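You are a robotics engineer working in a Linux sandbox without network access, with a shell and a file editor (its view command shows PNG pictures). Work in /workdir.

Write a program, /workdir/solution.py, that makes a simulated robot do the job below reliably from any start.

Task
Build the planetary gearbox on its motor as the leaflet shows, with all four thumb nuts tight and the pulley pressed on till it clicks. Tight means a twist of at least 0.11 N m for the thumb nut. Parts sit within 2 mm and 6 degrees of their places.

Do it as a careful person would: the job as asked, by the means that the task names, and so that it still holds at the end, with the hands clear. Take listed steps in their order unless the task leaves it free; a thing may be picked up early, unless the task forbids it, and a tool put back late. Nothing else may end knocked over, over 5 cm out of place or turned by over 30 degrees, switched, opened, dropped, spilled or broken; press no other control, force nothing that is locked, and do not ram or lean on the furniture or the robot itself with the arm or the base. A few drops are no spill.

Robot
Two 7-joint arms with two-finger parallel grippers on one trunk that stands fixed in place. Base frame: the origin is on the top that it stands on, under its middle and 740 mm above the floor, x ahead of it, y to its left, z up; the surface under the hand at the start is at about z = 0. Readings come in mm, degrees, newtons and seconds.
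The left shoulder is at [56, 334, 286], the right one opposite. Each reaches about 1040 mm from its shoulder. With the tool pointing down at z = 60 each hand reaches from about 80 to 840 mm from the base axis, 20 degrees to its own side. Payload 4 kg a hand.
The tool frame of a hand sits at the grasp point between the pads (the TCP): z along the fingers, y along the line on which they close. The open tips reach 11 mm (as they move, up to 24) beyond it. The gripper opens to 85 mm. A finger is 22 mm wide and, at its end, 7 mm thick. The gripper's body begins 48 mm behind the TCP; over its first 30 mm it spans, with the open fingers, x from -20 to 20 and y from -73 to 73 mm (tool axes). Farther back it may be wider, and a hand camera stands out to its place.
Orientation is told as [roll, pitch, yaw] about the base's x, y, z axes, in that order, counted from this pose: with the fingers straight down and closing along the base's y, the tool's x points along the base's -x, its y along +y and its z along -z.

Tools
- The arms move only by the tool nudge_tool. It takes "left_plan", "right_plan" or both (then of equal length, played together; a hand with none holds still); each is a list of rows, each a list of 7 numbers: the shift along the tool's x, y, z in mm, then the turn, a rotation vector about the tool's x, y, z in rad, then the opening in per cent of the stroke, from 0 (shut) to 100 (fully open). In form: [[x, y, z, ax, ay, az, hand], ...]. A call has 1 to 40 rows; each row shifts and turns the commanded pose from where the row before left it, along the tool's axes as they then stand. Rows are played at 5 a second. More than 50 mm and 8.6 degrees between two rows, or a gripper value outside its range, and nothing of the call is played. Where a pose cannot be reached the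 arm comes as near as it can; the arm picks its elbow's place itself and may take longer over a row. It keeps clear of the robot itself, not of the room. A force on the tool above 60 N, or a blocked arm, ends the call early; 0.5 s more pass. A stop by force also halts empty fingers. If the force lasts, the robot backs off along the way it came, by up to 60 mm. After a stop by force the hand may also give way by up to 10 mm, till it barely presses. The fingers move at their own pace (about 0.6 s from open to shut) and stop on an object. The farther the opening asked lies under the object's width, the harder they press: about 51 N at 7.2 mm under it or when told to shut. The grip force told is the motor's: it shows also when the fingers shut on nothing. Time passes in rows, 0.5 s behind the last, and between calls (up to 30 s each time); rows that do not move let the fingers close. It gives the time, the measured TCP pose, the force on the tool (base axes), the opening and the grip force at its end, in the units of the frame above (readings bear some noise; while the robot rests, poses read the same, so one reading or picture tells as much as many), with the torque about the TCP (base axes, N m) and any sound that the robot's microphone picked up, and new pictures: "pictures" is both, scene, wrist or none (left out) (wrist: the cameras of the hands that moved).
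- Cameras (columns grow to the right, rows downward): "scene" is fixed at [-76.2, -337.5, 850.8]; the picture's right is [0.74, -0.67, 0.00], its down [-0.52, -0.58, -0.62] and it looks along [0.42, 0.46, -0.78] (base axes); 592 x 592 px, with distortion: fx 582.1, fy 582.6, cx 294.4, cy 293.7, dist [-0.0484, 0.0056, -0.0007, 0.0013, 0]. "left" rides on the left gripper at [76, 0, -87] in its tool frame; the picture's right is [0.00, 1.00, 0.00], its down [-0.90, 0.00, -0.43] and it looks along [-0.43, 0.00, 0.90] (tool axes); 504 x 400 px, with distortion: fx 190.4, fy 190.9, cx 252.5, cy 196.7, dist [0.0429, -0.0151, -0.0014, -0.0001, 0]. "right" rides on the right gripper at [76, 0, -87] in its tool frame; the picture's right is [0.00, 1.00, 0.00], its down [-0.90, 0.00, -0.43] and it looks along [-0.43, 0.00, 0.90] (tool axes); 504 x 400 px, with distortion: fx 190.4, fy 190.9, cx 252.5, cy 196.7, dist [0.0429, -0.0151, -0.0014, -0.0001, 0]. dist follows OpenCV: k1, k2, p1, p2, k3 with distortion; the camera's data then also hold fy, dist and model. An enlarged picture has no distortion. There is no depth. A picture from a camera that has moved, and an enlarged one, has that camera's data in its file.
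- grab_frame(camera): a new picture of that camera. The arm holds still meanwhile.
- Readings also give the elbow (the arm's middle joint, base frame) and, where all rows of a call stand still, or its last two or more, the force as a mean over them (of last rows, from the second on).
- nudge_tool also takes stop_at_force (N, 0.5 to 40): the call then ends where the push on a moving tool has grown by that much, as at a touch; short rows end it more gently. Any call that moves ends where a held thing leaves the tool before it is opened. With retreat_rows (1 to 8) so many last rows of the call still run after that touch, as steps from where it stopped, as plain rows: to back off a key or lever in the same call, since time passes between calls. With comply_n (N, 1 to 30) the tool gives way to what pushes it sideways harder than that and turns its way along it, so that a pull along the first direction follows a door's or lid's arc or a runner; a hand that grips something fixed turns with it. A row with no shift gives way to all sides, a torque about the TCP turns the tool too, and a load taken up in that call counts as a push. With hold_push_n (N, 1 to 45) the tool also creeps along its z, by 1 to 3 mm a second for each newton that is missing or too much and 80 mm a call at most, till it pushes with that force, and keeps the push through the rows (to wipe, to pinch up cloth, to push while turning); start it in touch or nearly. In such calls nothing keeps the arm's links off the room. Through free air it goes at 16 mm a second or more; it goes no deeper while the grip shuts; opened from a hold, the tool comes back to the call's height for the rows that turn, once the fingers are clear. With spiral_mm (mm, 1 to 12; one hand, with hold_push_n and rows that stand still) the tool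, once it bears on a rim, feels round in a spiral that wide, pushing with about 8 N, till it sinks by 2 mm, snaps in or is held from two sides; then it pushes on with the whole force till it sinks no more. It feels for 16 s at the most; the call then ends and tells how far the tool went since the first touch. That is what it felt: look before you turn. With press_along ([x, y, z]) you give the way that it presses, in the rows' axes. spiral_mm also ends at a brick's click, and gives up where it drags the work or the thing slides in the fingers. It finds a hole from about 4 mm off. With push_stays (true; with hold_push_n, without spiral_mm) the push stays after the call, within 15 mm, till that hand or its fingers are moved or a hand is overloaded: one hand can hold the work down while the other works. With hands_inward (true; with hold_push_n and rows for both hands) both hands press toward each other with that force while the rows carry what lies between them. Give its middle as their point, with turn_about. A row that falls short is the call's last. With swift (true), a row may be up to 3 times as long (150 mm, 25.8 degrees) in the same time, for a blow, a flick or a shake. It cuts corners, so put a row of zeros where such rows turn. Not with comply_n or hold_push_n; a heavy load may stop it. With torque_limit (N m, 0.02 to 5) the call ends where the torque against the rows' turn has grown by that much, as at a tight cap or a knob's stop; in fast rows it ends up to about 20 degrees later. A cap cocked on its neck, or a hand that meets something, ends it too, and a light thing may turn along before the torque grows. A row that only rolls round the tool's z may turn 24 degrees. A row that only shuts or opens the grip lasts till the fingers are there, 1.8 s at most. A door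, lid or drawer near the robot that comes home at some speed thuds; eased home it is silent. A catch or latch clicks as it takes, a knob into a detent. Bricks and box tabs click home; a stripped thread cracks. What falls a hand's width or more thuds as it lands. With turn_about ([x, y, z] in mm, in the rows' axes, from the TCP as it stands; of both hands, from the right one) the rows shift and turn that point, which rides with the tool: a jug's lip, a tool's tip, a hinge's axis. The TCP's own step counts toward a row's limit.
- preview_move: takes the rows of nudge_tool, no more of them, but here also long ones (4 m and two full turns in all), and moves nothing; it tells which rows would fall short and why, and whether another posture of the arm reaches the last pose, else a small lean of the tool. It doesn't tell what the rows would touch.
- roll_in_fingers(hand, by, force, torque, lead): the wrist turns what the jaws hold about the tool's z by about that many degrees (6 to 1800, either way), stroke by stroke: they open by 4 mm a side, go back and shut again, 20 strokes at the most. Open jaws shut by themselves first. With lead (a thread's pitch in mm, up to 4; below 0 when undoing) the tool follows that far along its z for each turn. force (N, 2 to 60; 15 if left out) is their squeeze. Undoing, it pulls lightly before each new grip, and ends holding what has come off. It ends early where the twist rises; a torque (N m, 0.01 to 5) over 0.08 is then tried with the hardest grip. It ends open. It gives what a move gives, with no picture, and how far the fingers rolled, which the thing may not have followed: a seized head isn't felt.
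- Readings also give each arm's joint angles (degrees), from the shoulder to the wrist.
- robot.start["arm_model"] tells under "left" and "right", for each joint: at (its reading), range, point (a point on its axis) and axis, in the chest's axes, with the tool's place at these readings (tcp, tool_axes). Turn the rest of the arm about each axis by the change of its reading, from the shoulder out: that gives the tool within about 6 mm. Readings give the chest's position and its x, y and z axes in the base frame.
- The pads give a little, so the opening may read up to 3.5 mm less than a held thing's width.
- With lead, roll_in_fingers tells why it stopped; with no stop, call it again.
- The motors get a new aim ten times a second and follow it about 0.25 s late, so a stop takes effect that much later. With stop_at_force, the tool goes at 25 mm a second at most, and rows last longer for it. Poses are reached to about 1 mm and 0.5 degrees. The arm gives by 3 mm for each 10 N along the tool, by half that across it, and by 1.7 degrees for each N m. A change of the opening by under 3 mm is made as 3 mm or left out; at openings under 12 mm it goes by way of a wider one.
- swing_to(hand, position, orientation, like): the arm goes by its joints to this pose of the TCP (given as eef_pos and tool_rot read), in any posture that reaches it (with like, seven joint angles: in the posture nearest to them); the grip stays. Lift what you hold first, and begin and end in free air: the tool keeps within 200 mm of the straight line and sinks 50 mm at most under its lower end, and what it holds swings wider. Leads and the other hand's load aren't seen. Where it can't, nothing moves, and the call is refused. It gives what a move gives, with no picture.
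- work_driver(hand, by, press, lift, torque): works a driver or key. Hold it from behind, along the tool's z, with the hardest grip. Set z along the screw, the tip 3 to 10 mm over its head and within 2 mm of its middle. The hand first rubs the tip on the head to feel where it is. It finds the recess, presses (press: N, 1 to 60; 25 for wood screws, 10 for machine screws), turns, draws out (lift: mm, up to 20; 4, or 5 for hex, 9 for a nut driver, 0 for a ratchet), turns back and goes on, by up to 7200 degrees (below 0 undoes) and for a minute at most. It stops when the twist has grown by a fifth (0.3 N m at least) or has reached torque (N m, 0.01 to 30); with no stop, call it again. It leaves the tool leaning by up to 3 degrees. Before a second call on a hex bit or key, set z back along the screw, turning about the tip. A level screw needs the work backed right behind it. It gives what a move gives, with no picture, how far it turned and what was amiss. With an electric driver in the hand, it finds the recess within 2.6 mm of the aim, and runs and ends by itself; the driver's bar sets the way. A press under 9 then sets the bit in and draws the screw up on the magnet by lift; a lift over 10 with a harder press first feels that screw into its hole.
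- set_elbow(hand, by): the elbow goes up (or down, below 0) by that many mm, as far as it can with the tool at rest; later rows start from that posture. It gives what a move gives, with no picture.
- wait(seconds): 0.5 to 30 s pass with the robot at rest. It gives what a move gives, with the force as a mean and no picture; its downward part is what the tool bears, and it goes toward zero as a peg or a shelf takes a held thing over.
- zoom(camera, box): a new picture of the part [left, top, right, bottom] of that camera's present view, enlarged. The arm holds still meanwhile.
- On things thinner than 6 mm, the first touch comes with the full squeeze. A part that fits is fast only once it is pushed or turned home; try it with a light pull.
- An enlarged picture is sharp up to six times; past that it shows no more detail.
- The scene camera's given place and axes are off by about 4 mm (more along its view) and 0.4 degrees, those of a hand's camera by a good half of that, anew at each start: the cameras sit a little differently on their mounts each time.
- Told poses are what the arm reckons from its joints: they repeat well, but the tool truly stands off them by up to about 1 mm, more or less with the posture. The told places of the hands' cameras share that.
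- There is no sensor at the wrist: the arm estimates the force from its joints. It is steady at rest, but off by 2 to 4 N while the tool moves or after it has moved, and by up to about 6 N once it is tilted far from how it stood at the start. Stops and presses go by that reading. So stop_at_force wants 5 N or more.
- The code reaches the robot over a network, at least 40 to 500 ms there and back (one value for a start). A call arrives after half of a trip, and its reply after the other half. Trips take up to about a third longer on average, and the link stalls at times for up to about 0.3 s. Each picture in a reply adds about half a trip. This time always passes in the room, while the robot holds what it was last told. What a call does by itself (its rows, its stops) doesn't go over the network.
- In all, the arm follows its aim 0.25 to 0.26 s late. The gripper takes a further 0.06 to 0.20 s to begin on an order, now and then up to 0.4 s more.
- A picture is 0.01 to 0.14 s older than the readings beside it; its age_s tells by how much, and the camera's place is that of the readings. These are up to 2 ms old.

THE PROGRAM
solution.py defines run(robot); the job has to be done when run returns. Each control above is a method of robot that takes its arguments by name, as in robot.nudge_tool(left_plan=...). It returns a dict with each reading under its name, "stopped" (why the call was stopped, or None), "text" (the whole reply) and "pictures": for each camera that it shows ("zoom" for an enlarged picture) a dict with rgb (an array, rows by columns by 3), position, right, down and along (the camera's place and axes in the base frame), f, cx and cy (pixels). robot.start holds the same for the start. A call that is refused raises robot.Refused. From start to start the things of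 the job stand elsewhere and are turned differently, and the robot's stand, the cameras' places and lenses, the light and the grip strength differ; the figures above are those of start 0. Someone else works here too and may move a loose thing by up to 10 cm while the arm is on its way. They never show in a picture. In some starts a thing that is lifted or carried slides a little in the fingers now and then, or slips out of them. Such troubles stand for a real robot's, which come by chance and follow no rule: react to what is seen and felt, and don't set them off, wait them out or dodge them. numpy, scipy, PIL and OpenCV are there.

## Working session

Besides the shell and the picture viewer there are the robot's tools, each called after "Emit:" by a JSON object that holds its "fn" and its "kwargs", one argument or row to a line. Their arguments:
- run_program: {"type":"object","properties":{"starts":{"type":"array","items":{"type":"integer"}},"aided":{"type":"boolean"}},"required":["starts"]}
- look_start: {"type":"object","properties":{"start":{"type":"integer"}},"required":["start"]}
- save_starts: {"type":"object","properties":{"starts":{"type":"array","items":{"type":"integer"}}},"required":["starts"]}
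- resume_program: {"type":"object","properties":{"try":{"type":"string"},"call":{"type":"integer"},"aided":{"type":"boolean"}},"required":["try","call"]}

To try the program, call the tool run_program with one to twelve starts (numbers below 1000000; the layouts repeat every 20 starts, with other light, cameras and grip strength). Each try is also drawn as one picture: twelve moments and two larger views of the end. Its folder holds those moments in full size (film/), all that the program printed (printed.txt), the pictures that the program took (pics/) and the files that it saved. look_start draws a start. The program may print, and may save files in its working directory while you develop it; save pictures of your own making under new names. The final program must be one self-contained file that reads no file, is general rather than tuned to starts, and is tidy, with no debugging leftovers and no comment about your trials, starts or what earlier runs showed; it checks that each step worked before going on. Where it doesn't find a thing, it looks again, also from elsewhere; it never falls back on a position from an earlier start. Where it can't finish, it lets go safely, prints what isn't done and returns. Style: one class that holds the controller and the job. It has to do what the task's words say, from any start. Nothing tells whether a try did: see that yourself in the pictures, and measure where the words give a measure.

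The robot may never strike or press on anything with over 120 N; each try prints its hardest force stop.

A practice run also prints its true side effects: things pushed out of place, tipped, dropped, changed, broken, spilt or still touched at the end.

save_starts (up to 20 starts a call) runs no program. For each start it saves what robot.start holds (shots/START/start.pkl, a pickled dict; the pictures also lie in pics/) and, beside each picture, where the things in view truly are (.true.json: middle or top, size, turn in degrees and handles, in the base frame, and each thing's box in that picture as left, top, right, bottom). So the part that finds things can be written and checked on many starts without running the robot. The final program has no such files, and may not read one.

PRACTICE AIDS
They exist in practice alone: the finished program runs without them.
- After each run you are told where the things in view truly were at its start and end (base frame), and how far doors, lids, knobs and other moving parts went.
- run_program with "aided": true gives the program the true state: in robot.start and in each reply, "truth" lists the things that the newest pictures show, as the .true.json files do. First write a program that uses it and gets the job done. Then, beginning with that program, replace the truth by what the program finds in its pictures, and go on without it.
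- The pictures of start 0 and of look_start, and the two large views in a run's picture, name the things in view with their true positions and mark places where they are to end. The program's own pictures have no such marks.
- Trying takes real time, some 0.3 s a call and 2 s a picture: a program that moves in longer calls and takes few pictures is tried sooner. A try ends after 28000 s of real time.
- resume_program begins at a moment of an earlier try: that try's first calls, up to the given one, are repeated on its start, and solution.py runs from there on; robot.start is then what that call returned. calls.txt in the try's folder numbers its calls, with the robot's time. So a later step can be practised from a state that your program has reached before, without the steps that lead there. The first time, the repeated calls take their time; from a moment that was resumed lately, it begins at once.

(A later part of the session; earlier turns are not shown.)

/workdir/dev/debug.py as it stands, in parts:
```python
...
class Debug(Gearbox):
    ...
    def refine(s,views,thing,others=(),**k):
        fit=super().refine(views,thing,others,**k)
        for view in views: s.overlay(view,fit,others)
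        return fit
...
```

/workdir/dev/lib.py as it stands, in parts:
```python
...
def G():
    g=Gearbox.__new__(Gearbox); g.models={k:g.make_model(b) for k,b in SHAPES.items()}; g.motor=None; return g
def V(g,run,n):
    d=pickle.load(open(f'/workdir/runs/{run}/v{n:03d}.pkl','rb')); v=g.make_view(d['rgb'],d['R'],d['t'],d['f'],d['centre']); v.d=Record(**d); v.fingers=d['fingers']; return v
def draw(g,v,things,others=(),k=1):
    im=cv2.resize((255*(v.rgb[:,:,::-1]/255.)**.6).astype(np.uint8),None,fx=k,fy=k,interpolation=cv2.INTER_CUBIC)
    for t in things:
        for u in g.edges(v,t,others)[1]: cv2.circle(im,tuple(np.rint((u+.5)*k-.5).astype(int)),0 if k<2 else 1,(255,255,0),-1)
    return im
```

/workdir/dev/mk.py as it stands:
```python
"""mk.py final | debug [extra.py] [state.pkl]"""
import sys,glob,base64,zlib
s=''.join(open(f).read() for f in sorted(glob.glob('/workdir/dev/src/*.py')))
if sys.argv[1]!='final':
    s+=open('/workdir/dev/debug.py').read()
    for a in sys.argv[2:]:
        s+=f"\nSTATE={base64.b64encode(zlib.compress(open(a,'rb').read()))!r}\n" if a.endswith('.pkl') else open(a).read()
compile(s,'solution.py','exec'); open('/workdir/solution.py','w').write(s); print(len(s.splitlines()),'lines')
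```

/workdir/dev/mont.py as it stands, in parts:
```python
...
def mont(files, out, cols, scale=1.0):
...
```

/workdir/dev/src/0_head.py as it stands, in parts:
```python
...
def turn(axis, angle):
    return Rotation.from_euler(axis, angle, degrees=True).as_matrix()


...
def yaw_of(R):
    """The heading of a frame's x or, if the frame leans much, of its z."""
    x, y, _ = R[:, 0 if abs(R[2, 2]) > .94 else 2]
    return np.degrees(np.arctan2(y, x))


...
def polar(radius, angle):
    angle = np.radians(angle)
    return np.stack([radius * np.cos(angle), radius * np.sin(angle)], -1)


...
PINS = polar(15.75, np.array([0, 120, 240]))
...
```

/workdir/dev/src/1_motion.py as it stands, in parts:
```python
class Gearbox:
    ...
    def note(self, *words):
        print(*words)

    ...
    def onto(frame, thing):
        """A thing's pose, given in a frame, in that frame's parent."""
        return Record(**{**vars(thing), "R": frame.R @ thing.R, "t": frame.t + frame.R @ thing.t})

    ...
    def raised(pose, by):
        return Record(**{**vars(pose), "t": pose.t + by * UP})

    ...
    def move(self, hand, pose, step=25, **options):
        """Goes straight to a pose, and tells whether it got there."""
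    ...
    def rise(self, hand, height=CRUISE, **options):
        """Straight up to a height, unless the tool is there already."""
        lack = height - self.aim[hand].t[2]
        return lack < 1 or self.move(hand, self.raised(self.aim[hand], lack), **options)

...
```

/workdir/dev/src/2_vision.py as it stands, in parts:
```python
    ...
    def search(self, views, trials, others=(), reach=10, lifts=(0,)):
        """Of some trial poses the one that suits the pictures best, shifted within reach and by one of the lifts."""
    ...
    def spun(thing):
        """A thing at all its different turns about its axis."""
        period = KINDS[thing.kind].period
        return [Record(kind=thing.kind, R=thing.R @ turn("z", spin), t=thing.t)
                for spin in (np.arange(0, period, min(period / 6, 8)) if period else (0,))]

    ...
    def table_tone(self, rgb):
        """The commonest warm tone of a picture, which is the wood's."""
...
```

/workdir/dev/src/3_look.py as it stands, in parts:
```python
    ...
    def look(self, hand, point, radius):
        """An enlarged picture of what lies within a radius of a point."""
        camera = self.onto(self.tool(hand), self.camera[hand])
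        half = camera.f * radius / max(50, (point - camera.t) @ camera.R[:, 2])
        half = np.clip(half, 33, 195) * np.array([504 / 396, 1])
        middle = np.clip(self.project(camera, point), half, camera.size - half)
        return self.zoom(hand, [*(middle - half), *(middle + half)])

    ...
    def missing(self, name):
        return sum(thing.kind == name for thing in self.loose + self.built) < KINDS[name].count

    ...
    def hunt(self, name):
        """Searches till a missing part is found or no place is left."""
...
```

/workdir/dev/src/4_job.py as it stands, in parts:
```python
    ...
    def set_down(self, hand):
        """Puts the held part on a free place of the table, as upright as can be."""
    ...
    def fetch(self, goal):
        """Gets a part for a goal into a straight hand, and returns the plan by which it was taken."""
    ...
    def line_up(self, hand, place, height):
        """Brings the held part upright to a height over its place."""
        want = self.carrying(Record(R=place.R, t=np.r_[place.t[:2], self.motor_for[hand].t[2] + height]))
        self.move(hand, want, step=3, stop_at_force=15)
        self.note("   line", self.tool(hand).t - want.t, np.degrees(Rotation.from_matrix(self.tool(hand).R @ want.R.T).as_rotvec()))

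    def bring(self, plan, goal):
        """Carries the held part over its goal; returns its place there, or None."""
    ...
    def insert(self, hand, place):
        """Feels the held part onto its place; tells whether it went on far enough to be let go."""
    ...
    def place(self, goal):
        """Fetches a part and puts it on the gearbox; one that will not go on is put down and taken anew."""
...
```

```bash
cd /workdir/runs && for s in 1 8 12 11 14 6; do echo "--- $s"; grep -B1 -E '^inspect planet.*False' 027_start$s/log.txt | grep 'true planet' | cut -c1-100; done; grep -n -E '^inspect planet.*False' -B6 027_start8/log.txt | grep -o -E '^[0-9]+-      #[0-9]+' | tr '\n' ' '; python - <<'EOF'
import pickle,glob,sys
sys.path.insert(0,'/workdir/dev')
for f in sorted(glob.glob('/workdir/runs/027_start8/v2[12]*.pkl')):
    d=pickle.load(open(f,'rb'))
    print(f[-8:],[(x['name'][:8],x['centre'],x['yaw'],x['tilt'],x['foot_top_z']) for x in d['truth'] if x['centre'][2]>55 and ('planet' in x['name'] or 'sun' in x['name'])])
EOF
```

```text
--- 1
      true planet [312.0, 24.0, 80.0] yaw 140.00 tilt 8 [70.0, 90.0]
      true planet [310.0, -3.0, 80.0] yaw 28.00 tilt 8 [70.0, 90.0]
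--- 8
      true planet [312.0, 124.0, 80.0] yaw 109.00 tilt 8 [70.0, 90.0]
      true planet [311.0, 124.0, 80.0] yaw 116.00 tilt 8 [70.0, 90.0]
      true planet [312.0, 96.0, 80.0] yaw 54.00 tilt 7 [70.0, 90.0]
      true planet [313.0, 96.0, 75.0] yaw 61.00 tilt 3 [66.0, 84.0]
      true planet [313.0, 96.0, 75.0] yaw 60.00 tilt 3 [66.0, 84.0]
--- 12
      true planet [286.0, -39.0, 80.0] yaw -83.00 tilt 7 [71.0, 90.0]
      true planet [262.0, -26.0, 80.0] yaw 96.00 tilt 7 [70.0, 91.0]
      true planet [261.0, -27.0, 65.0] yaw 114.00 tilt 0 [56.0, 73.0]
--- 11
      true planet [286.0, 59.0, 74.0] yaw -38.00 tilt 3 [65.0, 83.0]
      true planet [262.0, 74.0, 80.0] yaw -154.00 tilt 7 [70.0, 90.0]
--- 14
      true planet [261.0, -26.0, 80.0] yaw -6.00 tilt 7 [70.0, 91.0]
--- 6
      true planet [313.0, -175.0, 80.0] yaw -27.00 tilt 8 [70.0, 90.0]
      true planet [313.0, -176.0, 65.0] yaw -20.00 tilt 0 [56.0, 73.0]
      true planet [310.0, -203.0, 80.0] yaw 73.00 tilt 8 [70.0, 90.0]
276-      #214 277-      #215 278-      #216 301-      #230 302-      #231 365-      #270 366-      #271 367-      #272 390-      #286 391-      #287 413-      #300 414-      #301 v211.pkl [('sun gear', [320.0, 110.0, 65.0], -82.0, 0, [56.0, 73.0]), ('planet c', [320.0, 110.0, 64.0], -88.0, 0, [50.0, 78.0]), ('planet g', [312.0, 124.0, 96.0], 109.0, 0, [87.0, 104.0]), ('planet g', [336.0, 111.0, 65.0], 143.0, 0, [56.0, 73.0])]
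v217.pkl [('sun gear', [320.0, 110.0, 65.0], -90.0, 0, [56.0, 73.0]), ('planet c', [320.0, 110.0, 64.0], -91.0, 0, [50.0, 78.0]), ('planet g', [312.0, 124.0, 80.0], 109.0, 8, [70.0, 90.0]), ('planet g', [336.0, 110.0, 65.0], 144.0, 0, [56.0, 73.0])]
v218.pkl [('sun gear', [320.0, 110.0, 65.0], -90.0, 0, [56.0, 73.0]), ('planet c', [320.0, 110.0, 64.0], -91.0, 0, [50.0, 78.0]), ('planet g', [312.0, 124.0, 80.0], 109.0, 8, [70.0, 90.0]), ('planet g', [336.0, 110.0, 65.0], 144.0, 0, [56.0, 73.0])]
```

```bash
cd /workdir/dev && cat lib.py; cat t16.py | head -30; cat mont.py
```

```text
import glob,time,sys,pickle
exec(''.join(open(f).read() for f in sorted(glob.glob('/workdir/dev/src/*.py'))))
from mont import mont
np.set_printoptions(precision=2,suppress=True,linewidth=200)
def G():
    g=Gearbox.__new__(Gearbox); g.models={k:g.make_model(b) for k,b in SHAPES.items()}; g.motor=None; return g
def V(g,run,n):
    d=pickle.load(open(f'/workdir/runs/{run}/v{n:03d}.pkl','rb')); v=g.make_view(d['rgb'],d['R'],d['t'],d['f'],d['centre']); v.d=Record(**d); v.fingers=d['fingers']; return v
def draw(g,v,things,others=(),k=1):
    im=cv2.resize((255*(v.rgb[:,:,::-1]/255.)**.6).astype(np.uint8),None,fx=k,fy=k,interpolation=cv2.INTER_CUBIC)
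    for t in things:
        for u in g.edges(v,t,others)[1]: cv2.circle(im,tuple(np.rint((u+.5)*k-.5).astype(int)),0 if k<2 else 1,(255,255,0),-1)
    return im
from t15 import *
g.note=lambda *a:None
for r,name,ns,c,tilt in D:
    if c is not None and c[0]==75: continue
    views=[V(g,r,n) for n in ns]; p=centre(views); spot=np.r_[p[:2],0]
    if c is not None: spot=np.r_[np.array(c[:2])+[5,-4],0]
    t0=time.time(); R=g.refine; fits=[]
    g.refine=lambda *a,**k: fits.append(R(*a,**k)) or fits[-1]
    b=g.tumble(views,name,spot,(),12,np.arange(0,13,2),15); g.refine=R
    fits.sort(key=lambda f:-f.support); alt=[f for f in fits if f.R[:,2]@b.R[:,2]<.9][:2]
    print(r[4:],name,tilt,'| best',round(tilt_of(b.R)),f'{b.score:.2f}/{b.support:.0f} col {g.colour_share(views,b):.2f}',g.middle(b),c,'|',' '.join(f'{tilt_of(f.R):.0f}:{f.score:.2f}/{f.support:.0f}' for f in alt),round(time.time()-t0,1))
import sys, cv2, numpy as np
def mont(files, out, cols, scale=1.0):
    ims=[cv2.imread(f) if isinstance(f,str) else f for f in files]
    ims=[cv2.resize(i,None,fx=scale,fy=scale,interpolation=cv2.INTER_AREA if scale<1 else cv2.INTER_CUBIC) for i in ims]
    h=max(i.shape[0] for i in ims); w=max(i.shape[1] for i in ims)
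    rows=(len(ims)+cols-1)//cols
    M=np.zeros((rows*h,cols*w,3),np.uint8)
    for k,i in enumerate(ims):
        M[k//cols*h:k//cols*h+i.shape[0],k%cols*w:k%cols*w+i.shape[1]]=i
    cv2.imwrite(out,M)
if __name__=='__main__':
    mont(sys.argv[4:],sys.argv[1],int(sys.argv[2]),float(sys.argv[3]))
```

```bash
cd /workdir/dev && cat > t17.py <<'EOF'
from lib import *
import re
g=G(); ims=[]
for s in (1,5,6,8,11,12,14,15):
    run=f'027_start{s}'; L=open(f'/workdir/runs/{run}/log.txt').read().split('\n')
    ns=sorted(int(f[-7:-4]) for f in glob.glob(f'/workdir/runs/{run}/v???.pkl'))
    cur=None; last=0
    for i,l in enumerate(L):
        m=re.match(r'      #(\d+)',l)
        if m: last=int(m[1]); hand=l.split()[3]
        if l.startswith('plan '): cur=l.split()[1]; off=re.search(r'offset=(-?\d)',l)[1]
        if l.startswith('   line') and cur=='planet': line=l[8:l.index(']')+1]
        if l.startswith('   lower') and cur=='planet':
            depth=float(l.split()[4]); hv=V(g,run,max(n for n in ns if n<last)); n=min(n for n in ns if n>last); v=V(g,run,n)
            T=hv.d.tool; held=g.onto(T,hv.d.held); motor=hv.d.motor; built=[g.onto(motor,b) for b in hv.d.built]
            # carrier and planet in the same picture
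            pf=g.refine([hv],g.search([hv],[held],reach=3),shift=2,rise=.2,lean=.5,spin=5)
            cf=g.refine([hv],built[1],[motor,built[0],*built[2:],pf],shift=1,rise=.05,spin=4)
            pins=np.c_[PINS,[28]*3]@cf.R.T+cf.t; pin=pins[np.linalg.norm((pins-pf.t)[:,:2],axis=1).argmin()]
            pins0=np.c_[PINS,[28]*3]@built[1].R.T+built[1].t; pin0=pins0[np.linalg.norm((pins0-pf.t)[:,:2],axis=1).argmin()]
            lv=np.array([float(x) for x in line.strip('[]').split()])
            out=f'{s:2d} {hand} off{off:>2} d{depth:.0f} pin(now)-pin(measured) {((pin-pin0)@T.R)[:2]} sc{cf.score:.2f} line {(lv@T.R)[:2]} radial {(((pin-motor.t)/15.75)@T.R)[:2].round(1)}'
            if depth>69:
                p=Record(kind='planet',R=pf.R,t=np.r_[pin[:2],71.5])
                fits=[g.refine([v],g.search([v],g.spun(Record(kind='planet',R=Rotation.from_rotvec(np.radians(np.r_[polar(7,a),0])).as_matrix()@p.R,t=p.t)),[motor]+built,2),[motor]+built,shift=1,rise=.5,lean=2) for a in range(0,360,90)]
                f=max(fits,key=lambda f:f.score); out+=f' tilt {np.degrees(f.R[:,2]@T.R)[:2].round(1)} {f.score:.2f}'
                ims.append(draw(g,v,[f],[motor]+built))
            print(out)
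mont(ims[:6],'m.png',3,.9)
EOF
python t17.py
```

```text
 1 l off-2 d56 pin(now)-pin(measured) [-0.4  0.3] sc0.68 line [-0.48  0.19] radial [ 0.9 -0.2]
 1 l off-2 d72 pin(now)-pin(measured) [-0.11 -0.25] sc0.76 line [-0.34  0.62] radial [-1.1 -0. ] tilt [-8.7 -0.6] 0.74
 1 l off-2 d72 pin(now)-pin(measured) [-0.27 -0.03] sc0.67 line [ 0.2  -0.21] radial [1. 0.] tilt [6.5 0.9] 0.66
 5 l off-2 d56 pin(now)-pin(measured) [-0.63  0.09] sc0.67 line [-0.21 -0.47] radial [0.9 0.2]
 5 r off-2 d56 pin(now)-pin(measured) [-0.45  0.34] sc0.58 line [-0.01 -0.78] radial [1.  0.1]
 5 l off-2 d56 pin(now)-pin(measured) [-0.05  0.48] sc0.67 line [-0.33  0.13] radial [ 1.  -0.1]
 6 r off-2 d56 pin(now)-pin(measured) [-0.46  0.24] sc0.77 line [0.25 0.53] radial [0.9 0.3]
 6 r off 2 d72 pin(now)-pin(measured) [-0.26  0.29] sc0.80 line [ 0.2  -0.54] radial [-1.  -0.1] tilt [-7.5  0.3] 0.73
 6 r off 2 d72 pin(now)-pin(measured) [-0.25 -0.19] sc0.69 line [ 0.26 -0.43] radial [-1.   0.1] tilt [-7.  -1.4] 0.71
 8 l off-2 d56 pin(now)-pin(measured) [0.13 0.01] sc0.80 line [-0.13 -0.18] radial [1.  0.3]
 8 l off 2 d71 pin(now)-pin(measured) [ 0.55 -0.07] sc0.86 line [-0.04  0.3 ] radial [-0.9 -0.2] tilt [-7.2 -1. ] 0.69
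 8 l off-2 d72 pin(now)-pin(measured) [-0.28  0.16] sc0.69 line [ 0.04 -0.07] radial [ 1.  -0.2] tilt [ 6.8 -0.8] 0.68
 8 l off 2 d56 pin(now)-pin(measured) [ 0.21 -0.2 ] sc0.72 line [ 0.15 -0.07] radial [ 1. -0.]
11 l off-2 d66 pin(now)-pin(measured) [-0.62  0.19] sc0.65 line [-0.08  0.12] radial [ 0.9 -0.2]
11 l off 2 d72 pin(now)-pin(measured) [-0.13  0.17] sc0.76 line [-0.26 -0.41] radial [-1.  -0.2] tilt [-6.9 -2. ] 0.65
11 l off-2 d55 pin(now)-pin(measured) [-0.6  -0.02] sc0.60 line [ 0.2  -0.18] radial [ 0.9 -0.1]
12 l off-2 d72 pin(now)-pin(measured) [-0.23 -0.07] sc0.65 line [-0.44 -0.41] radial [1.  0.2] tilt [ 6.5 -0.4] 0.59
12 l off 2 d72 pin(now)-pin(measured) [ 0.01 -0.38] sc0.73 line [-0.14 -0.03] radial [-1.  -0.2] tilt [-7.3  1.7] 0.64
12 l off-2 d56 pin(now)-pin(measured) [ 0.03 -0.33] sc0.67 line [-0.54  0.36] radial [ 1.  -0.2]
14 l off-2 d56 pin(now)-pin(measured) [-0.54 -0.21] sc0.66 line [-0.8  -0.24] radial [0.9 0.2]
14 l off 2 d71 pin(now)-pin(measured) [-0.09 -0.34] sc0.77 line [ 0.14 -0.38] radial [-1.  -0.2] tilt [-7.3 -1.8] 0.63
14 l off-2 d56 pin(now)-pin(measured) [-0.36  0.07] sc0.61 line [ 0.05 -0.14] radial [ 1.  -0.2]
15 r off-2 d56 pin(now)-pin(measured) [ 0.09 -0.45] sc0.60 line [ 0.33 -0.42] radial [1.  0.2]
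15 l off 2 d71 pin(now)-pin(measured) [ 0.03 -0.26] sc0.72 line [0.29 0.15] radial [-1.  -0.2] tilt [ 3.6 -5.4] 0.40
15 r off-2 d56 pin(now)-pin(measured) [-0.23  0.24] sc0.60 line [ 0.01 -0.12] radial [-1. -0.]
```

```bash
cd /workdir/dev && cat > x6.py <<'EOF'
def main(g):
    k=len(g.built)-3
    for phase,bias in [(0,0),(15,0),(0,.7),(15,-.6),(7,0),(0,1.2),(15,0),(0,.7),(0,0),(7,.7)]:
        goal=g.goal('planet',k); ang=yaw_of(g.built[1].R)+120*k
        goal.R=turn('z',ang+phase); goal.t=goal.t+np.r_[polar(bias,ang),0]
        plan=g.fetch(goal); hand=plan.hand; place=g.bring(plan,goal)
        g.line_up(hand,place,79)
        g.move(hand,g.raised(g.aim[hand],68-79),step=2.5,stop_at_force=10)
        d=g.depth(hand); F=g.reply[hand+'_contact_force']
        g.look(hand,place.t,40)
        tr=[(x['name'][:8],x['centre'],x['yaw'],x['tilt']) for x in g.robot.truth if x['centre'][2]>55 and ('planet' in x['name'] or 'sun' in x['name'])]
        g.note('TRY',phase,bias,'depth',d,F,'ang',ang,tr)
        g.rise(hand,130,step=5); g.set_down(hand)
        if g.missing('planet'): g.hunt('planet')
EOF
python mk.py debug x6.py ../runs/027_start8/state_194.pkl
```

```text
1499 lines
```

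Emit:
{"fn": "resume_program", "kwargs": {
  "try": "027_start8",
  "call": 194,
  "aided": true
}}

```text
start 8: the program ran to its end; ended at 796 s after 297 calls; force stops 0; side effects: none; picture: runs/028_start8/film.png
truly, at the start (base frame, mm): sun gear middle [158.0, 228.0, 9.0], turned -53.0 degrees; planet carrier middle [452.0, 235.0, 14.0], turned -156.0 degrees; ring gear middle [204.0, 346.0, 9.0], turned -16.0 degrees; planet gear middle [442.0, 86.0, 9.0], turned 125.0 degrees; planet gear middle [461.0, 148.0, 9.0], turned 74.0 degrees; planet gear middle [438.0, 360.0, 9.0], turned -164.0 degrees; output plate middle [262.0, 215.0, 17.0], turned 152.0 degrees; gearbox cover middle [283.0, -256.0, 12.0], turned 66.0 degrees; output bearing middle [310.0, -15.0, 15.0], turned -90.0 degrees; thumb nut middle [317.0, 308.0, 7.0], turned 126.0 degrees; thumb nut middle [152.0, 82.0, 7.0], turned 17.0 degrees; thumb nut middle [401.0, 20.0, 7.0], turned -135.0 degrees; thumb nut middle [313.0, -75.0, 7.0], turned 171.0 degrees; belt pulley middle [133.0, -143.0, 9.0], turned -19.0 degrees; leaflet middle [608.0, 68.0, 133.0], turned -91.0 degrees
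truly, at the end (base frame, mm): sun gear middle [320.0, 110.0, 65.0], turned -123.0 degrees; planet carrier middle [320.0, 111.0, 64.0], turned -100.0 degrees; ring gear middle [320.0, 110.0, 59.0], turned 0.0 degrees; planet gear middle [430.0, 119.0, 9.0], turned 125.0 degrees; planet gear middle [335.0, 108.0, 65.0], turned 156.0 degrees; planet gear middle [438.0, 360.0, 9.0], turned -164.0 degrees; output plate middle [262.0, 215.0, 17.0], turned 152.0 degrees; gearbox cover middle [283.0, -256.0, 12.0], turned 66.0 degrees; output bearing middle [310.0, -15.0, 15.0], turned -90.0 degrees; thumb nut middle [317.0, 308.0, 7.0], turned 126.0 degrees; thumb nut middle [152.0, 82.0, 7.0], turned 17.0 degrees; thumb nut middle [401.0, 20.0, 7.0], turned -135.0 degrees; thumb nut middle [313.0, -75.0, 7.0], turned 171.0 degrees; belt pulley middle [133.0, -143.0, 9.0], turned -19.0 degrees; leaflet middle [608.0, 68.0, 133.0], turned -91.0 degrees
```

```bash
cd /workdir/runs; grep -E '^TRY|Error' 028_start8/log.txt | cut -c1-300;  grep -E '^(hold|   line|measure)' 028_start8/log.txt | cut -c1-90; tail -3 028_start8/log.txt | cut -c1-200
```

```text
TRY 0 0 depth 72.85 [0.2, -0.6, -1.5] ang 121.86 [('sun gear', [320.0, 110.0, 65.0], -82.0, 0), ('planet c', [320.0, 110.0, 64.0], -88.0, 0), ('planet g', [312.0, 123.0, 81.0], 122.0, 2), ('planet g', [336.0, 110.0, 65.0], 143.0, 0)]
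TRY 15 0 depth 76.15 [-0.7, -1.5, -0.9] ang 121.49 [('sun gear', [320.0, 110.0, 65.0], -83.0, 0), ('planet c', [320.0, 110.0, 64.0], -89.0, 0), ('planet g', [312.0, 123.0, 85.0], 137.0, 0), ('planet g', [336.0, 110.0, 65.0], 143.0, 0)]
TRY 0 0.70 depth 72.77 [-0.1, -1.2, 0.8] ang 120.93 [('sun gear', [320.0, 110.0, 65.0], -83.0, 0), ('planet c', [320.0, 110.0, 64.0], -90.0, 0), ('planet g', [313.0, 124.0, 81.0], 151.0, 1), ('planet g', [336.0, 110.0, 65.0], 142.0, 0)]
TRY 15 -0.60 depth 76.68 [0.0, -1.6, -0.4] ang 119.58 [('sun gear', [320.0, 110.0, 65.0], -83.0, 0), ('planet c', [320.0, 110.0, 64.0], -90.0, 0), ('planet g', [313.0, 123.0, 85.0], 75.0, 4), ('planet g', [336.0, 110.0, 65.0], 143.0, 0)]
TRY 7 0 depth 67.58 [0.4, 0.6, 0.8] ang 119.52 [('sun gear', [320.0, 110.0, 65.0], -90.0, 0), ('planet c', [320.0, 110.0, 64.0], -92.0, 0), ('planet g', [313.0, 124.0, 76.0], 67.0, 0), ('planet g', [336.0, 110.0, 65.0], 145.0, 0)]
TRY 0 1.20 depth 67.60 [-0.2, -0.6, 0.8] ang 117.90 [('sun gear', [320.0, 110.0, 65.0], -97.0, 1), ('planet c', [320.0, 111.0, 64.0], -94.0, 1), ('planet g', [312.0, 125.0, 76.0], 58.0, 0), ('planet g', [335.0, 110.0, 65.0], 147.0, 1)]
TRY 15 0 depth 67.89 [0.1, -0.4, 0.0] ang 115.24 [('sun gear', [320.0, 110.0, 65.0], -103.0, 0), ('planet c', [320.0, 110.0, 64.0], -95.0, 0), ('planet g', [313.0, 125.0, 76.0], 70.0, 0), ('planet g', [336.0, 109.0, 65.0], 150.0, 0)]
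TRY 0 0.70 depth 67.61 [-0.4, -1.7, 0.3] ang 115.21 [('sun gear', [320.0, 110.0, 65.0], -107.0, 0), ('planet c', [320.0, 111.0, 64.0], -97.0, 0), ('planet g', [314.0, 125.0, 76.0], 85.0, 0), ('planet g', [335.0, 109.0, 65.0], 149.0, 0)]
TRY 0 0 depth 72.50 [0.0, -0.2, 0.3] ang 112.58 [('sun gear', [320.0, 110.0, 65.0], -120.0, 0), ('planet c', [320.0, 110.0, 64.0], -99.0, 0), ('planet g', [315.0, 125.0, 81.0], 82.0, 3), ('planet g', [336.0, 108.0, 65.0], 155.0, 0)]
TRY 7 0.70 depth 67.49 [-0.4, -1.6, -0.4] ang 110.67 [('sun gear', [320.0, 110.0, 65.0], -123.0, 0), ('planet c', [320.0, 111.0, 64.0], -100.0, 0), ('planet g', [314.0, 126.0, 76.0], 88.0, 0), ('planet g', [335.0, 108.0, 65.0], 156.0, 0)]
measure carrier [ 0.19 -0.07 50.01] 1.86 0.75
hold planet moved [-0.11 -0.04  0.02] tilt 0.10 spin 0.59 0.74 | free [-0.24 -0.01  0.22] 
hold planet moved [-0.   -0.03  0.03] tilt 0.18 spin 0.61 0.68 | free [-0.35 -0.    0.57] 
   line [-0.42 -0.19 -0.86] [-0.14  0.07  0.13]
measure carrier [ 0.08 -0.26 50.02] 1.49 0.80
hold planet moved [ 0.1  -0.    0.01] tilt 0.08 spin -0.18 0.76 | free [-0.02  0.01  0.17]
hold planet moved [-0.04 -0.05  0.03] tilt 0.20 spin -0.41 0.71 | free [-0.3  -0.03  0.43]
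   line [ 0.11 -0.36 -0.34] [0.11 0.19 0.11]
measure carrier [ 0.1  -0.24 50.03] 0.93 0.80
hold planet moved [-0.32  0.05  0.01] tilt 0.03 spin 0.11 0.78 | free [-0.43  0.14  0.14] 
hold planet moved [-0.03  0.04  0.01] tilt 0.09 spin 0.08 0.69 | free [-0.22  0.06  0.28] 
   line [ 0.42  0.14 -0.32] [-0.05  0.3   0.07]
measure carrier [ 0.19  0.03 50.03] -0.42 0.78
hold planet moved [-0.7   0.04 -0.02] tilt 0.22 spin -0.41 0.76 | free [-0.6   0.01 -0.1 ]
hold planet moved [-0.04 -0.03  0.02] tilt 0.21 spin -0.52 0.75 | free [-0.35 -0.08  0.43]
   line [-0.28 -0.27 -0.52] [ 0.14 -0.   -0.28]
measure carrier [-0.04  0.34 50.04] -0.48 0.81
hold planet moved [-0.13 -0.01  0.  ] tilt 0.07 spin -0.54 0.72 | free [-0.11  0.04  0.13]
hold planet moved [-0.02 -0.02  0.01] tilt 0.05 spin -0.06 0.73 | free [-0.18  0.03  0.16]
   line [ 0.19  0.55 -0.22] [-0.14  0.05 -0.14]
measure carrier [ 0.13  0.19 50.04] -2.10 0.78
hold planet moved [-0.19 -0.03 -0.02] tilt 0.17 spin 0.77 0.74 | free [-0.08  0.07 -0.19] 
hold planet moved [-0.03 -0.03  0.  ] tilt 0.30 spin -0.42 0.68 | free [-0.04 -0.2   0.04]
   line [-0.08  0.12 -0.1 ] [ 0.02 -0.09 -0.26]
measure carrier [-0.25  0.39 50.05] -4.76 0.79
hold planet moved [ 0.41  0.   -0.  ] tilt 0.10 spin 0.23 0.73 | free [ 0.43  0.02 -0.03] 
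hold planet moved [-0.02  0.02  0.  ] tilt 0.13 spin -0.05 0.74 | free [-0.06  0.02 -0.03]
   line [ 0.18 -0.44 -0.41] [ 0.1   0.11 -0.06]
measure carrier [-0.26  0.41 50.05] -4.79 0.79
hold planet moved [ 0.07  0.02 -0.  ] tilt 0.17 spin -0.40 0.74 | free [ 0.09  0.12 -0.09]
hold planet moved [-0.03  0.06 -0.01] tilt 0.12 spin 0.26 0.70 | free [ 0.01  0.14 -0.21] 
   line [-0.5  0.1 -0.3] [0.07 0.09 0.2 ]
measure carrier [-0.33  0.41 50.05] -7.42 0.80
hold planet moved [-0.31  0.18  0.  ] tilt 0.03 spin 0.78 0.72 | free [-0.32  0.41  0.08] 
hold planet moved [-0.    0.14 -0.01] tilt 0.14 spin 0.09 0.70 | free [ 0.09  0.4  -0.26] 
   line [ 0.77 -0.47 -0.1 ] [-0.06  0.25  0.24]
measure carrier [ 0.06 -0.27 50.06] -9.33 0.78
hold planet moved [-0.12 -0.03 -0.  ] tilt 0.16 spin -0.70 0.74 | free [-0.1   0.09  0.05]
hold planet moved [0.   0.01 0.01] tilt 0.13 spin -0.13 0.74 | free [-0.11  0.1   0.14] 0.
   line [ 0.03 -0.13 -0.61] [ 0.    0.01 -0.14]
      #491 t796 nudge l [432.2, 118.5, 65.7] [0.0, -0.3, 149.8] F[0.4, -1.0, -1.2] w25.2/0 J[29, 35, 0, 108, 0, 36, 0]   
released 0.23 [430.23 119.75   0.1 ]
== state 491 end
```

```bash
cd /workdir/dev && cat > t18.py <<'EOF'
import pickle,glob,re,sys,numpy as np
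for run in sorted(sum((glob.glob(f'/workdir/runs/{r}_start*') for r in sys.argv[1:]),[])):
    L=open(f'{run}/log.txt').read().split('\n')
    ns=sorted(int(f[-7:-4]) for f in glob.glob(f'{run}/v???.pkl'))
    cur=None; last=0; out=run[-11:]+': '; first=False
    for l in L:
        m=re.match(r'      #(\d+)',l)
        if m: last=int(m[1])
        if l.startswith('plan '): cur=l.split()[1]; first=True
        if l.startswith('   lower') and cur=='planet' and first:
            first=False
            depth=float(l[l.index(')')+1:].split()[0]); d=pickle.load(open(f'{run}/v{max(n for n in ns if n<last):03d}.pkl','rb'))
            p=max((x for x in d['truth'] if x['name']=='planet gear'),key=lambda x:x['centre'][2]); c=[x for x in d['truth'] if x['name']=='planet carrier']
            if not c: continue
            ph=(p['yaw']-c[0]['yaw']-90+15)%30-15
            out+=f'[n{len(d["built"])-3} ph{ph:+.0f} d{depth:.0f}] '
    print(out)
EOF
python t18.py 020 027
```

```text
/020_start0: [n0 ph-9 d56] [n1 ph-7 d56] [n2 ph-11 d56] 
020_start10: [n0 ph+14 d56] [n1 ph-11 d67] [n2 ph-13 d67] 
/020_start2: [n0 ph+14 d56] [n1 ph+7 d71] [n1 ph+6 d74] [n2 ph-10 d56] 
/020_start3: [n0 ph-8 d56] [n1 ph-11 d56] [n2 ph+6 d73] 
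/020_start4: [n0 ph-7 d56] [n1 ph+14 d56] [n2 ph-15 d56] 
/020_start6: 
/020_start7: [n0 ph+14 d56] [n1 ph-13 d56] [n2 ph-8 d56] 
/020_start9: [n0 ph-8 d56] [n1 ph-4 d71] [n1 ph-6 d71] [n1 ph-1 d76] [n2 ph+2 d56] 
/027_start1: [n0 ph-15 d56] [n1 ph-10 d72] [n2 ph+3 d72] 
027_start11: [n0 ph-8 d66] [n1 ph-3 d72] [n2 ph-9 d55] 
027_start12: [n0 ph+6 d72] [n1 ph+7 d72] [n2 ph+1 d56] 
027_start14: [n0 ph-10 d56] [n1 ph-6 d71] [n2 ph+14 d56] 
027_start15: [n0 ph-15 d56] [n1 ph+13 d71] [n2 ph+14 d56] 
/027_start5: [n0 ph+4 d56] [n1 ph-1 d56] [n2 ph+0 d56] 
/027_start6: [n0 ph+1 d56] [n1 ph+1 d72] [n2 ph-11 d72] 
/027_start8: [n0 ph-7 d56] [n1 ph-13 d71] [n2 ph-3 d72] [n2 ph+12 d56] 
```

```bash
cd /workdir/runs && for s in 8 11 15 1; do echo "--- $s"; awk '/== state .* bearing/{p=1} /== state .* nut/{p=0} p' 027_start$s/log.txt | grep -E '^(   lower|   press|inspect)|true bearing' | awk '/^   press/{printf "%s/%.0f ", $2, $3; next} {print}' | cut -c1-230 | sed 's/  */ /g' | tail -n +3; done; awk '/== state .* bearing/{p=1} /== state .* nut/{p=0} p' 027_start8/log.txt | grep -B1 '^   press' | grep '#' | sed -n '5,9p;14,17p' | cut -c1-110; for s in 1 5 8 11 12 14 15; do awk '/== state .* pulley/{p=1} p' 027_start$s/log.txt | grep -E '^   press' | awk '{printf "%s/%.0f%s ", $2, $3, ($4=="snap"?"!":"")} END{print ""}'; done
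```

```text
--- 8
 lower (0, 0, 0) 102.93 [-1.9, -3.0, 16.8] None
 true bearing [321.0, 111.0, 108.0] yaw -81.00 tilt 7 [102.0, 113.0]
inspect bearing [ 0.22 0.76 20.95] 4.27 -0.07 0.67 False
106.75/1 104.05/10 103.95/24 96.65/24 92.25/31 88.65/36 88.45/46 88.35/50 true bearing [320.0, 111.0, 93.0] yaw -81.00 tilt 2 [89.0, 97.0]
inspect bearing [-0.11 0.15 5.23] 0.24 0.00 0.71 False
91.75/1 88.65/6 88.55/21 88.45/36 88.35/46 88.15/51 true bearing [320.0, 110.0, 92.0] yaw -81.00 tilt 2 [88.0, 96.0]
inspect bearing [-0.14 -0.03 5.75] 0.34 -0.00 0.72 False
92.55/1 88.25/7 88.05/21 87.95/34 87.85/46 87.85/52 true bearing [320.0, 110.0, 92.0] yaw -81.00 tilt 2 [88.0, 96.0]
inspect bearing [-0.14 -0.12 5.4 ] 0.30 0.00 0.72 False
92.05/1 88.05/6 87.75/20 85.25/31 82.55/39 82.45/46 82.45/52 true bearing [320.0, 110.0, 87.0] yaw -81.00 tilt 0 [83.0, 90.0]
inspect bearing [0.11 0.02 0.61] 0.66 0.00 0.65 True
--- 11
 lower (0, 0, 0) 99.76 [-0.8, -1.6, 15.1] None
 true bearing [271.0, 59.0, 107.0] yaw -78.00 tilt 13 [100.0, 114.0]
inspect bearing [ 0. -0.19 17.52] 0.28 0.00 0.55 False
105.05/3 102.55/16 99.35/30 92.45/30 89.25/43 88.95/51 true bearing [270.0, 59.0, 93.0] yaw -78.00 tilt 2 [89.0, 97.0]
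inspect bearing [-0.01 -0.19 5.36] 0.80 0.00 0.73 False
91.55/0 89.15/11 88.75/31 82.95/35 82.95/49 82.85/54 true bearing [270.0, 60.0, 87.0] yaw -78.00 tilt 0 [83.0, 90.0]
inspect bearing [-0.09 0. 0.1 ] 0.12 -0.00 0.76 True
--- 15
 lower (0, 0, 0) 103.44 [0.1, -2.0, -2.3] stopped
 lower (0.8, 0, 1) 100.54 [-0.5, -2.4, 15.9] None
 true bearing [321.0, -89.0, 105.0] yaw -73.00 tilt 1 [101.0, 109.0]
inspect bearing [ 0.4 0.21 18.22] 1.26 -0.01 0.70 False
104.45/2 101.35/10 100.55/27 92.65/27 89.15/36 88.25/50 true bearing [320.0, -90.0, 87.0] yaw -73.00 tilt 0 [83.0, 90.0]
inspect bearing [ 0.16 -0.13 -0.06] 0.64 0.00 0.78 False
86.95/2 83.15/10 83.05/30 83.05/47 83.05/52 true bearing [320.0, -90.0, 87.0] yaw -73.00 tilt 0 [83.0, 90.0]
inspect bearing [ 0.13 -0.09 -0.24] 0.58 -0.00 0.84 True
--- 1
 lower (0, 0, 0) 101.49 [-1.5, 2.3, 20.1] None
 true bearing [321.0, 9.0, 105.0] yaw 118.00 tilt 180 [102.0, 109.0]
inspect bearing [ 0.52 -0.4 19. ] 0.69 0.00 0.78 False
104.65/2 101.15/11 100.95/25 94.85/29 88.55/33 87.75/46 82.25/38 82.25/49 82.15/52 true bearing [320.0, 10.0, 87.0] yaw 118.00 tilt 180 [83.0, 90.0]
inspect bearing [-0.03 -0.15 0.26] 0.39 -0.00 0.85 True
      #455 t774 nudge r [321.3, 111.8, 123.5] [0.1, 0.4, -120.1] F[-1.6, -7.9, 30.2] w13.2/0 J[59, 38, 0, 88, 
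      #456 t776 nudge r [321.1, 111.7, 119.9] [0.1, 0.5, -120.1] F[-3.1, -9.3, 35.0] w13.2/2 J[59, 38, 0, 89, 
      #457 t777 nudge r [321.1, 111.5, 119.7] [0.0, 0.7, -120.0] F[-6.0, -12.1, 44.2] w13.2/2 J[59, 38, -1, 89
      #458 t778 nudge r [321.0, 111.4, 119.6] [0.0, 0.8, -120.0] F[-6.8, -13.5, 48.0] w13.2/2 J[59, 38, -1, 89
      #465 t789 nudge r [320.0, 110.7, 123.0] [0.0, 0.0, -120.0] F[1.3, -0.4, -0.2] w12.0/0 J[60, 38, 0, 88, 0
      #470 t797 nudge r [320.2, 110.7, 119.4] [0.1, 0.7, -120.0] F[-8.5, -16.5, 47.8] w12.5/1 J[59, 38, 0, 89,
      #477 t808 nudge r [320.6, 110.3, 123.8] [0.0, 0.1, -120.0] F[0.9, -1.6, -0.7] w12.7/0 J[59, 38, -1, 88, 
      #478 t810 nudge r [320.9, 110.6, 119.5] [0.0, 0.2, -120.0] F[0.5, -1.7, 5.8] w12.7/0 J[59, 38, -1, 89, 0
      #479 t812 nudge r [321.1, 110.9, 119.3] [0.0, 0.4, -119.9] F[-1.4, -3.3, 19.7] w12.7/0 J[59, 38, -1, 89,
95.43/0 91.73/7 91.23/23 90.13/37! 
94.33/0 90.73/9 90.33/24 89.03/40! 
94.43/1 91.23/13 90.73/29 89.53/44! 
93.93/2 91.53/12 90.13/28! 
95.33/2 91.33/10 90.93/26 89.93/43! 
94.33/0 91.53/10 91.13/25 89.83/40! 
94.63/2 91.53/12 90.03/29! 
```

```bash
cd /workdir/dev && cat > t19.py <<'EOF'
from lib import *
g=G()
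for run in ['027_start6','027_start1','027_start8','027_start14']:
    ns=sorted(int(f[-7:-4]) for f in glob.glob(f'/workdir/runs/{run}/v???.pkl'))
    out=[];ims=[]
    for n in ns[:8]+ns[8:60:7]:
        d=pickle.load(open(f'/workdir/runs/{run}/v{n:03d}.pkl','rb')); out.append(f"{n}:"+str(g.table_tone(d['rgb']).round(2))); ims.append(d['rgb'][:,:,::-1])
    print(run,' '.join(out))
    if run=='027_start6': mont(ims[:8],'m.png',4,.6)
EOF
python t19.py
```

```text
027_start6 9:[0.19 0.36 4.61] 10:[0.2  0.37 4.53] 11:[0.19 0.35 4.76] 12:[0.12 0.17 4.59] 17:[0.14 0.32 4.94] 18:[0.15 0.33 4.74] 19:[0.14 0.32 4.84] 20:[0.15 0.33 4.68] 25:[0.2  0.37 4.65] 49:[0.16 0.33 4.73] 77:[0.15 0.3  4.71] 109:[0.14 0.32 4.69] 133:[0.15 0.32 4.79] 162:[0.14 0.3  4.84] 197:[0.16 0.33 4.73] 225:[0.14 0.32 4.79]
027_start1 9:[0.15 0.33 5.16] 10:[0.16 0.37 5.01] 11:[0.16 0.36 5.07] 12:[0.16 0.38 5.01] 17:[0.18 0.31 5.09] 18:[0.21 0.37 4.73] 19:[0.19 0.34 5.03] 20:[0.22 0.37 4.72] 22:[0.19 0.34 5.06] 46:[0.16 0.37 4.89] 77:[0.21 0.37 4.84] 114:[0.19 0.33 4.98] 138:[0.2  0.36 4.81] 162:[0.2  0.35 4.91] 194:[0.2  0.36 4.81] 218:[0.19 0.35 4.97]
027_start8 9:[0.17 0.3  4.72] 10:[0.18 0.31 4.72] 11:[0.17 0.29 4.77] 12:[0.17 0.3  4.71] 17:[0.19 0.3  4.74] 18:[0.19 0.32 4.54] 19:[0.18 0.3  4.65] 20:[0.18 0.31 4.52] 22:[0.19 0.31 4.54] 46:[0.18 0.31 4.56] 73:[0.18 0.3  4.49] 108:[0.19 0.32 4.48] 136:[0.18 0.31 4.33] 170:[0.18 0.3  4.61] 194:[0.18 0.3  4.67] 218:[0.19 0.31 4.53]
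027_start14 9:[0.17 0.33 4.73] 10:[0.16 0.34 4.61] 11:[0.17 0.33 4.7 ] 12:[0.16 0.34 4.59] 17:[0.22 0.38 4.73] 18:[0.22 0.39 4.64] 19:[0.21 0.37 4.81] 20:[0.21 0.38 4.62] 25:[0.17 0.34 4.64] 49:[0.22 0.39 4.49] 82:[0.21 0.37 4.67] 117:[0.16 0.32 4.55] 141:[0.17 0.33 4.75] 165:[0.17 0.33 4.63] 197:[0.17 0.34 4.52] 226:[0.17 0.33 4.6 ]
```

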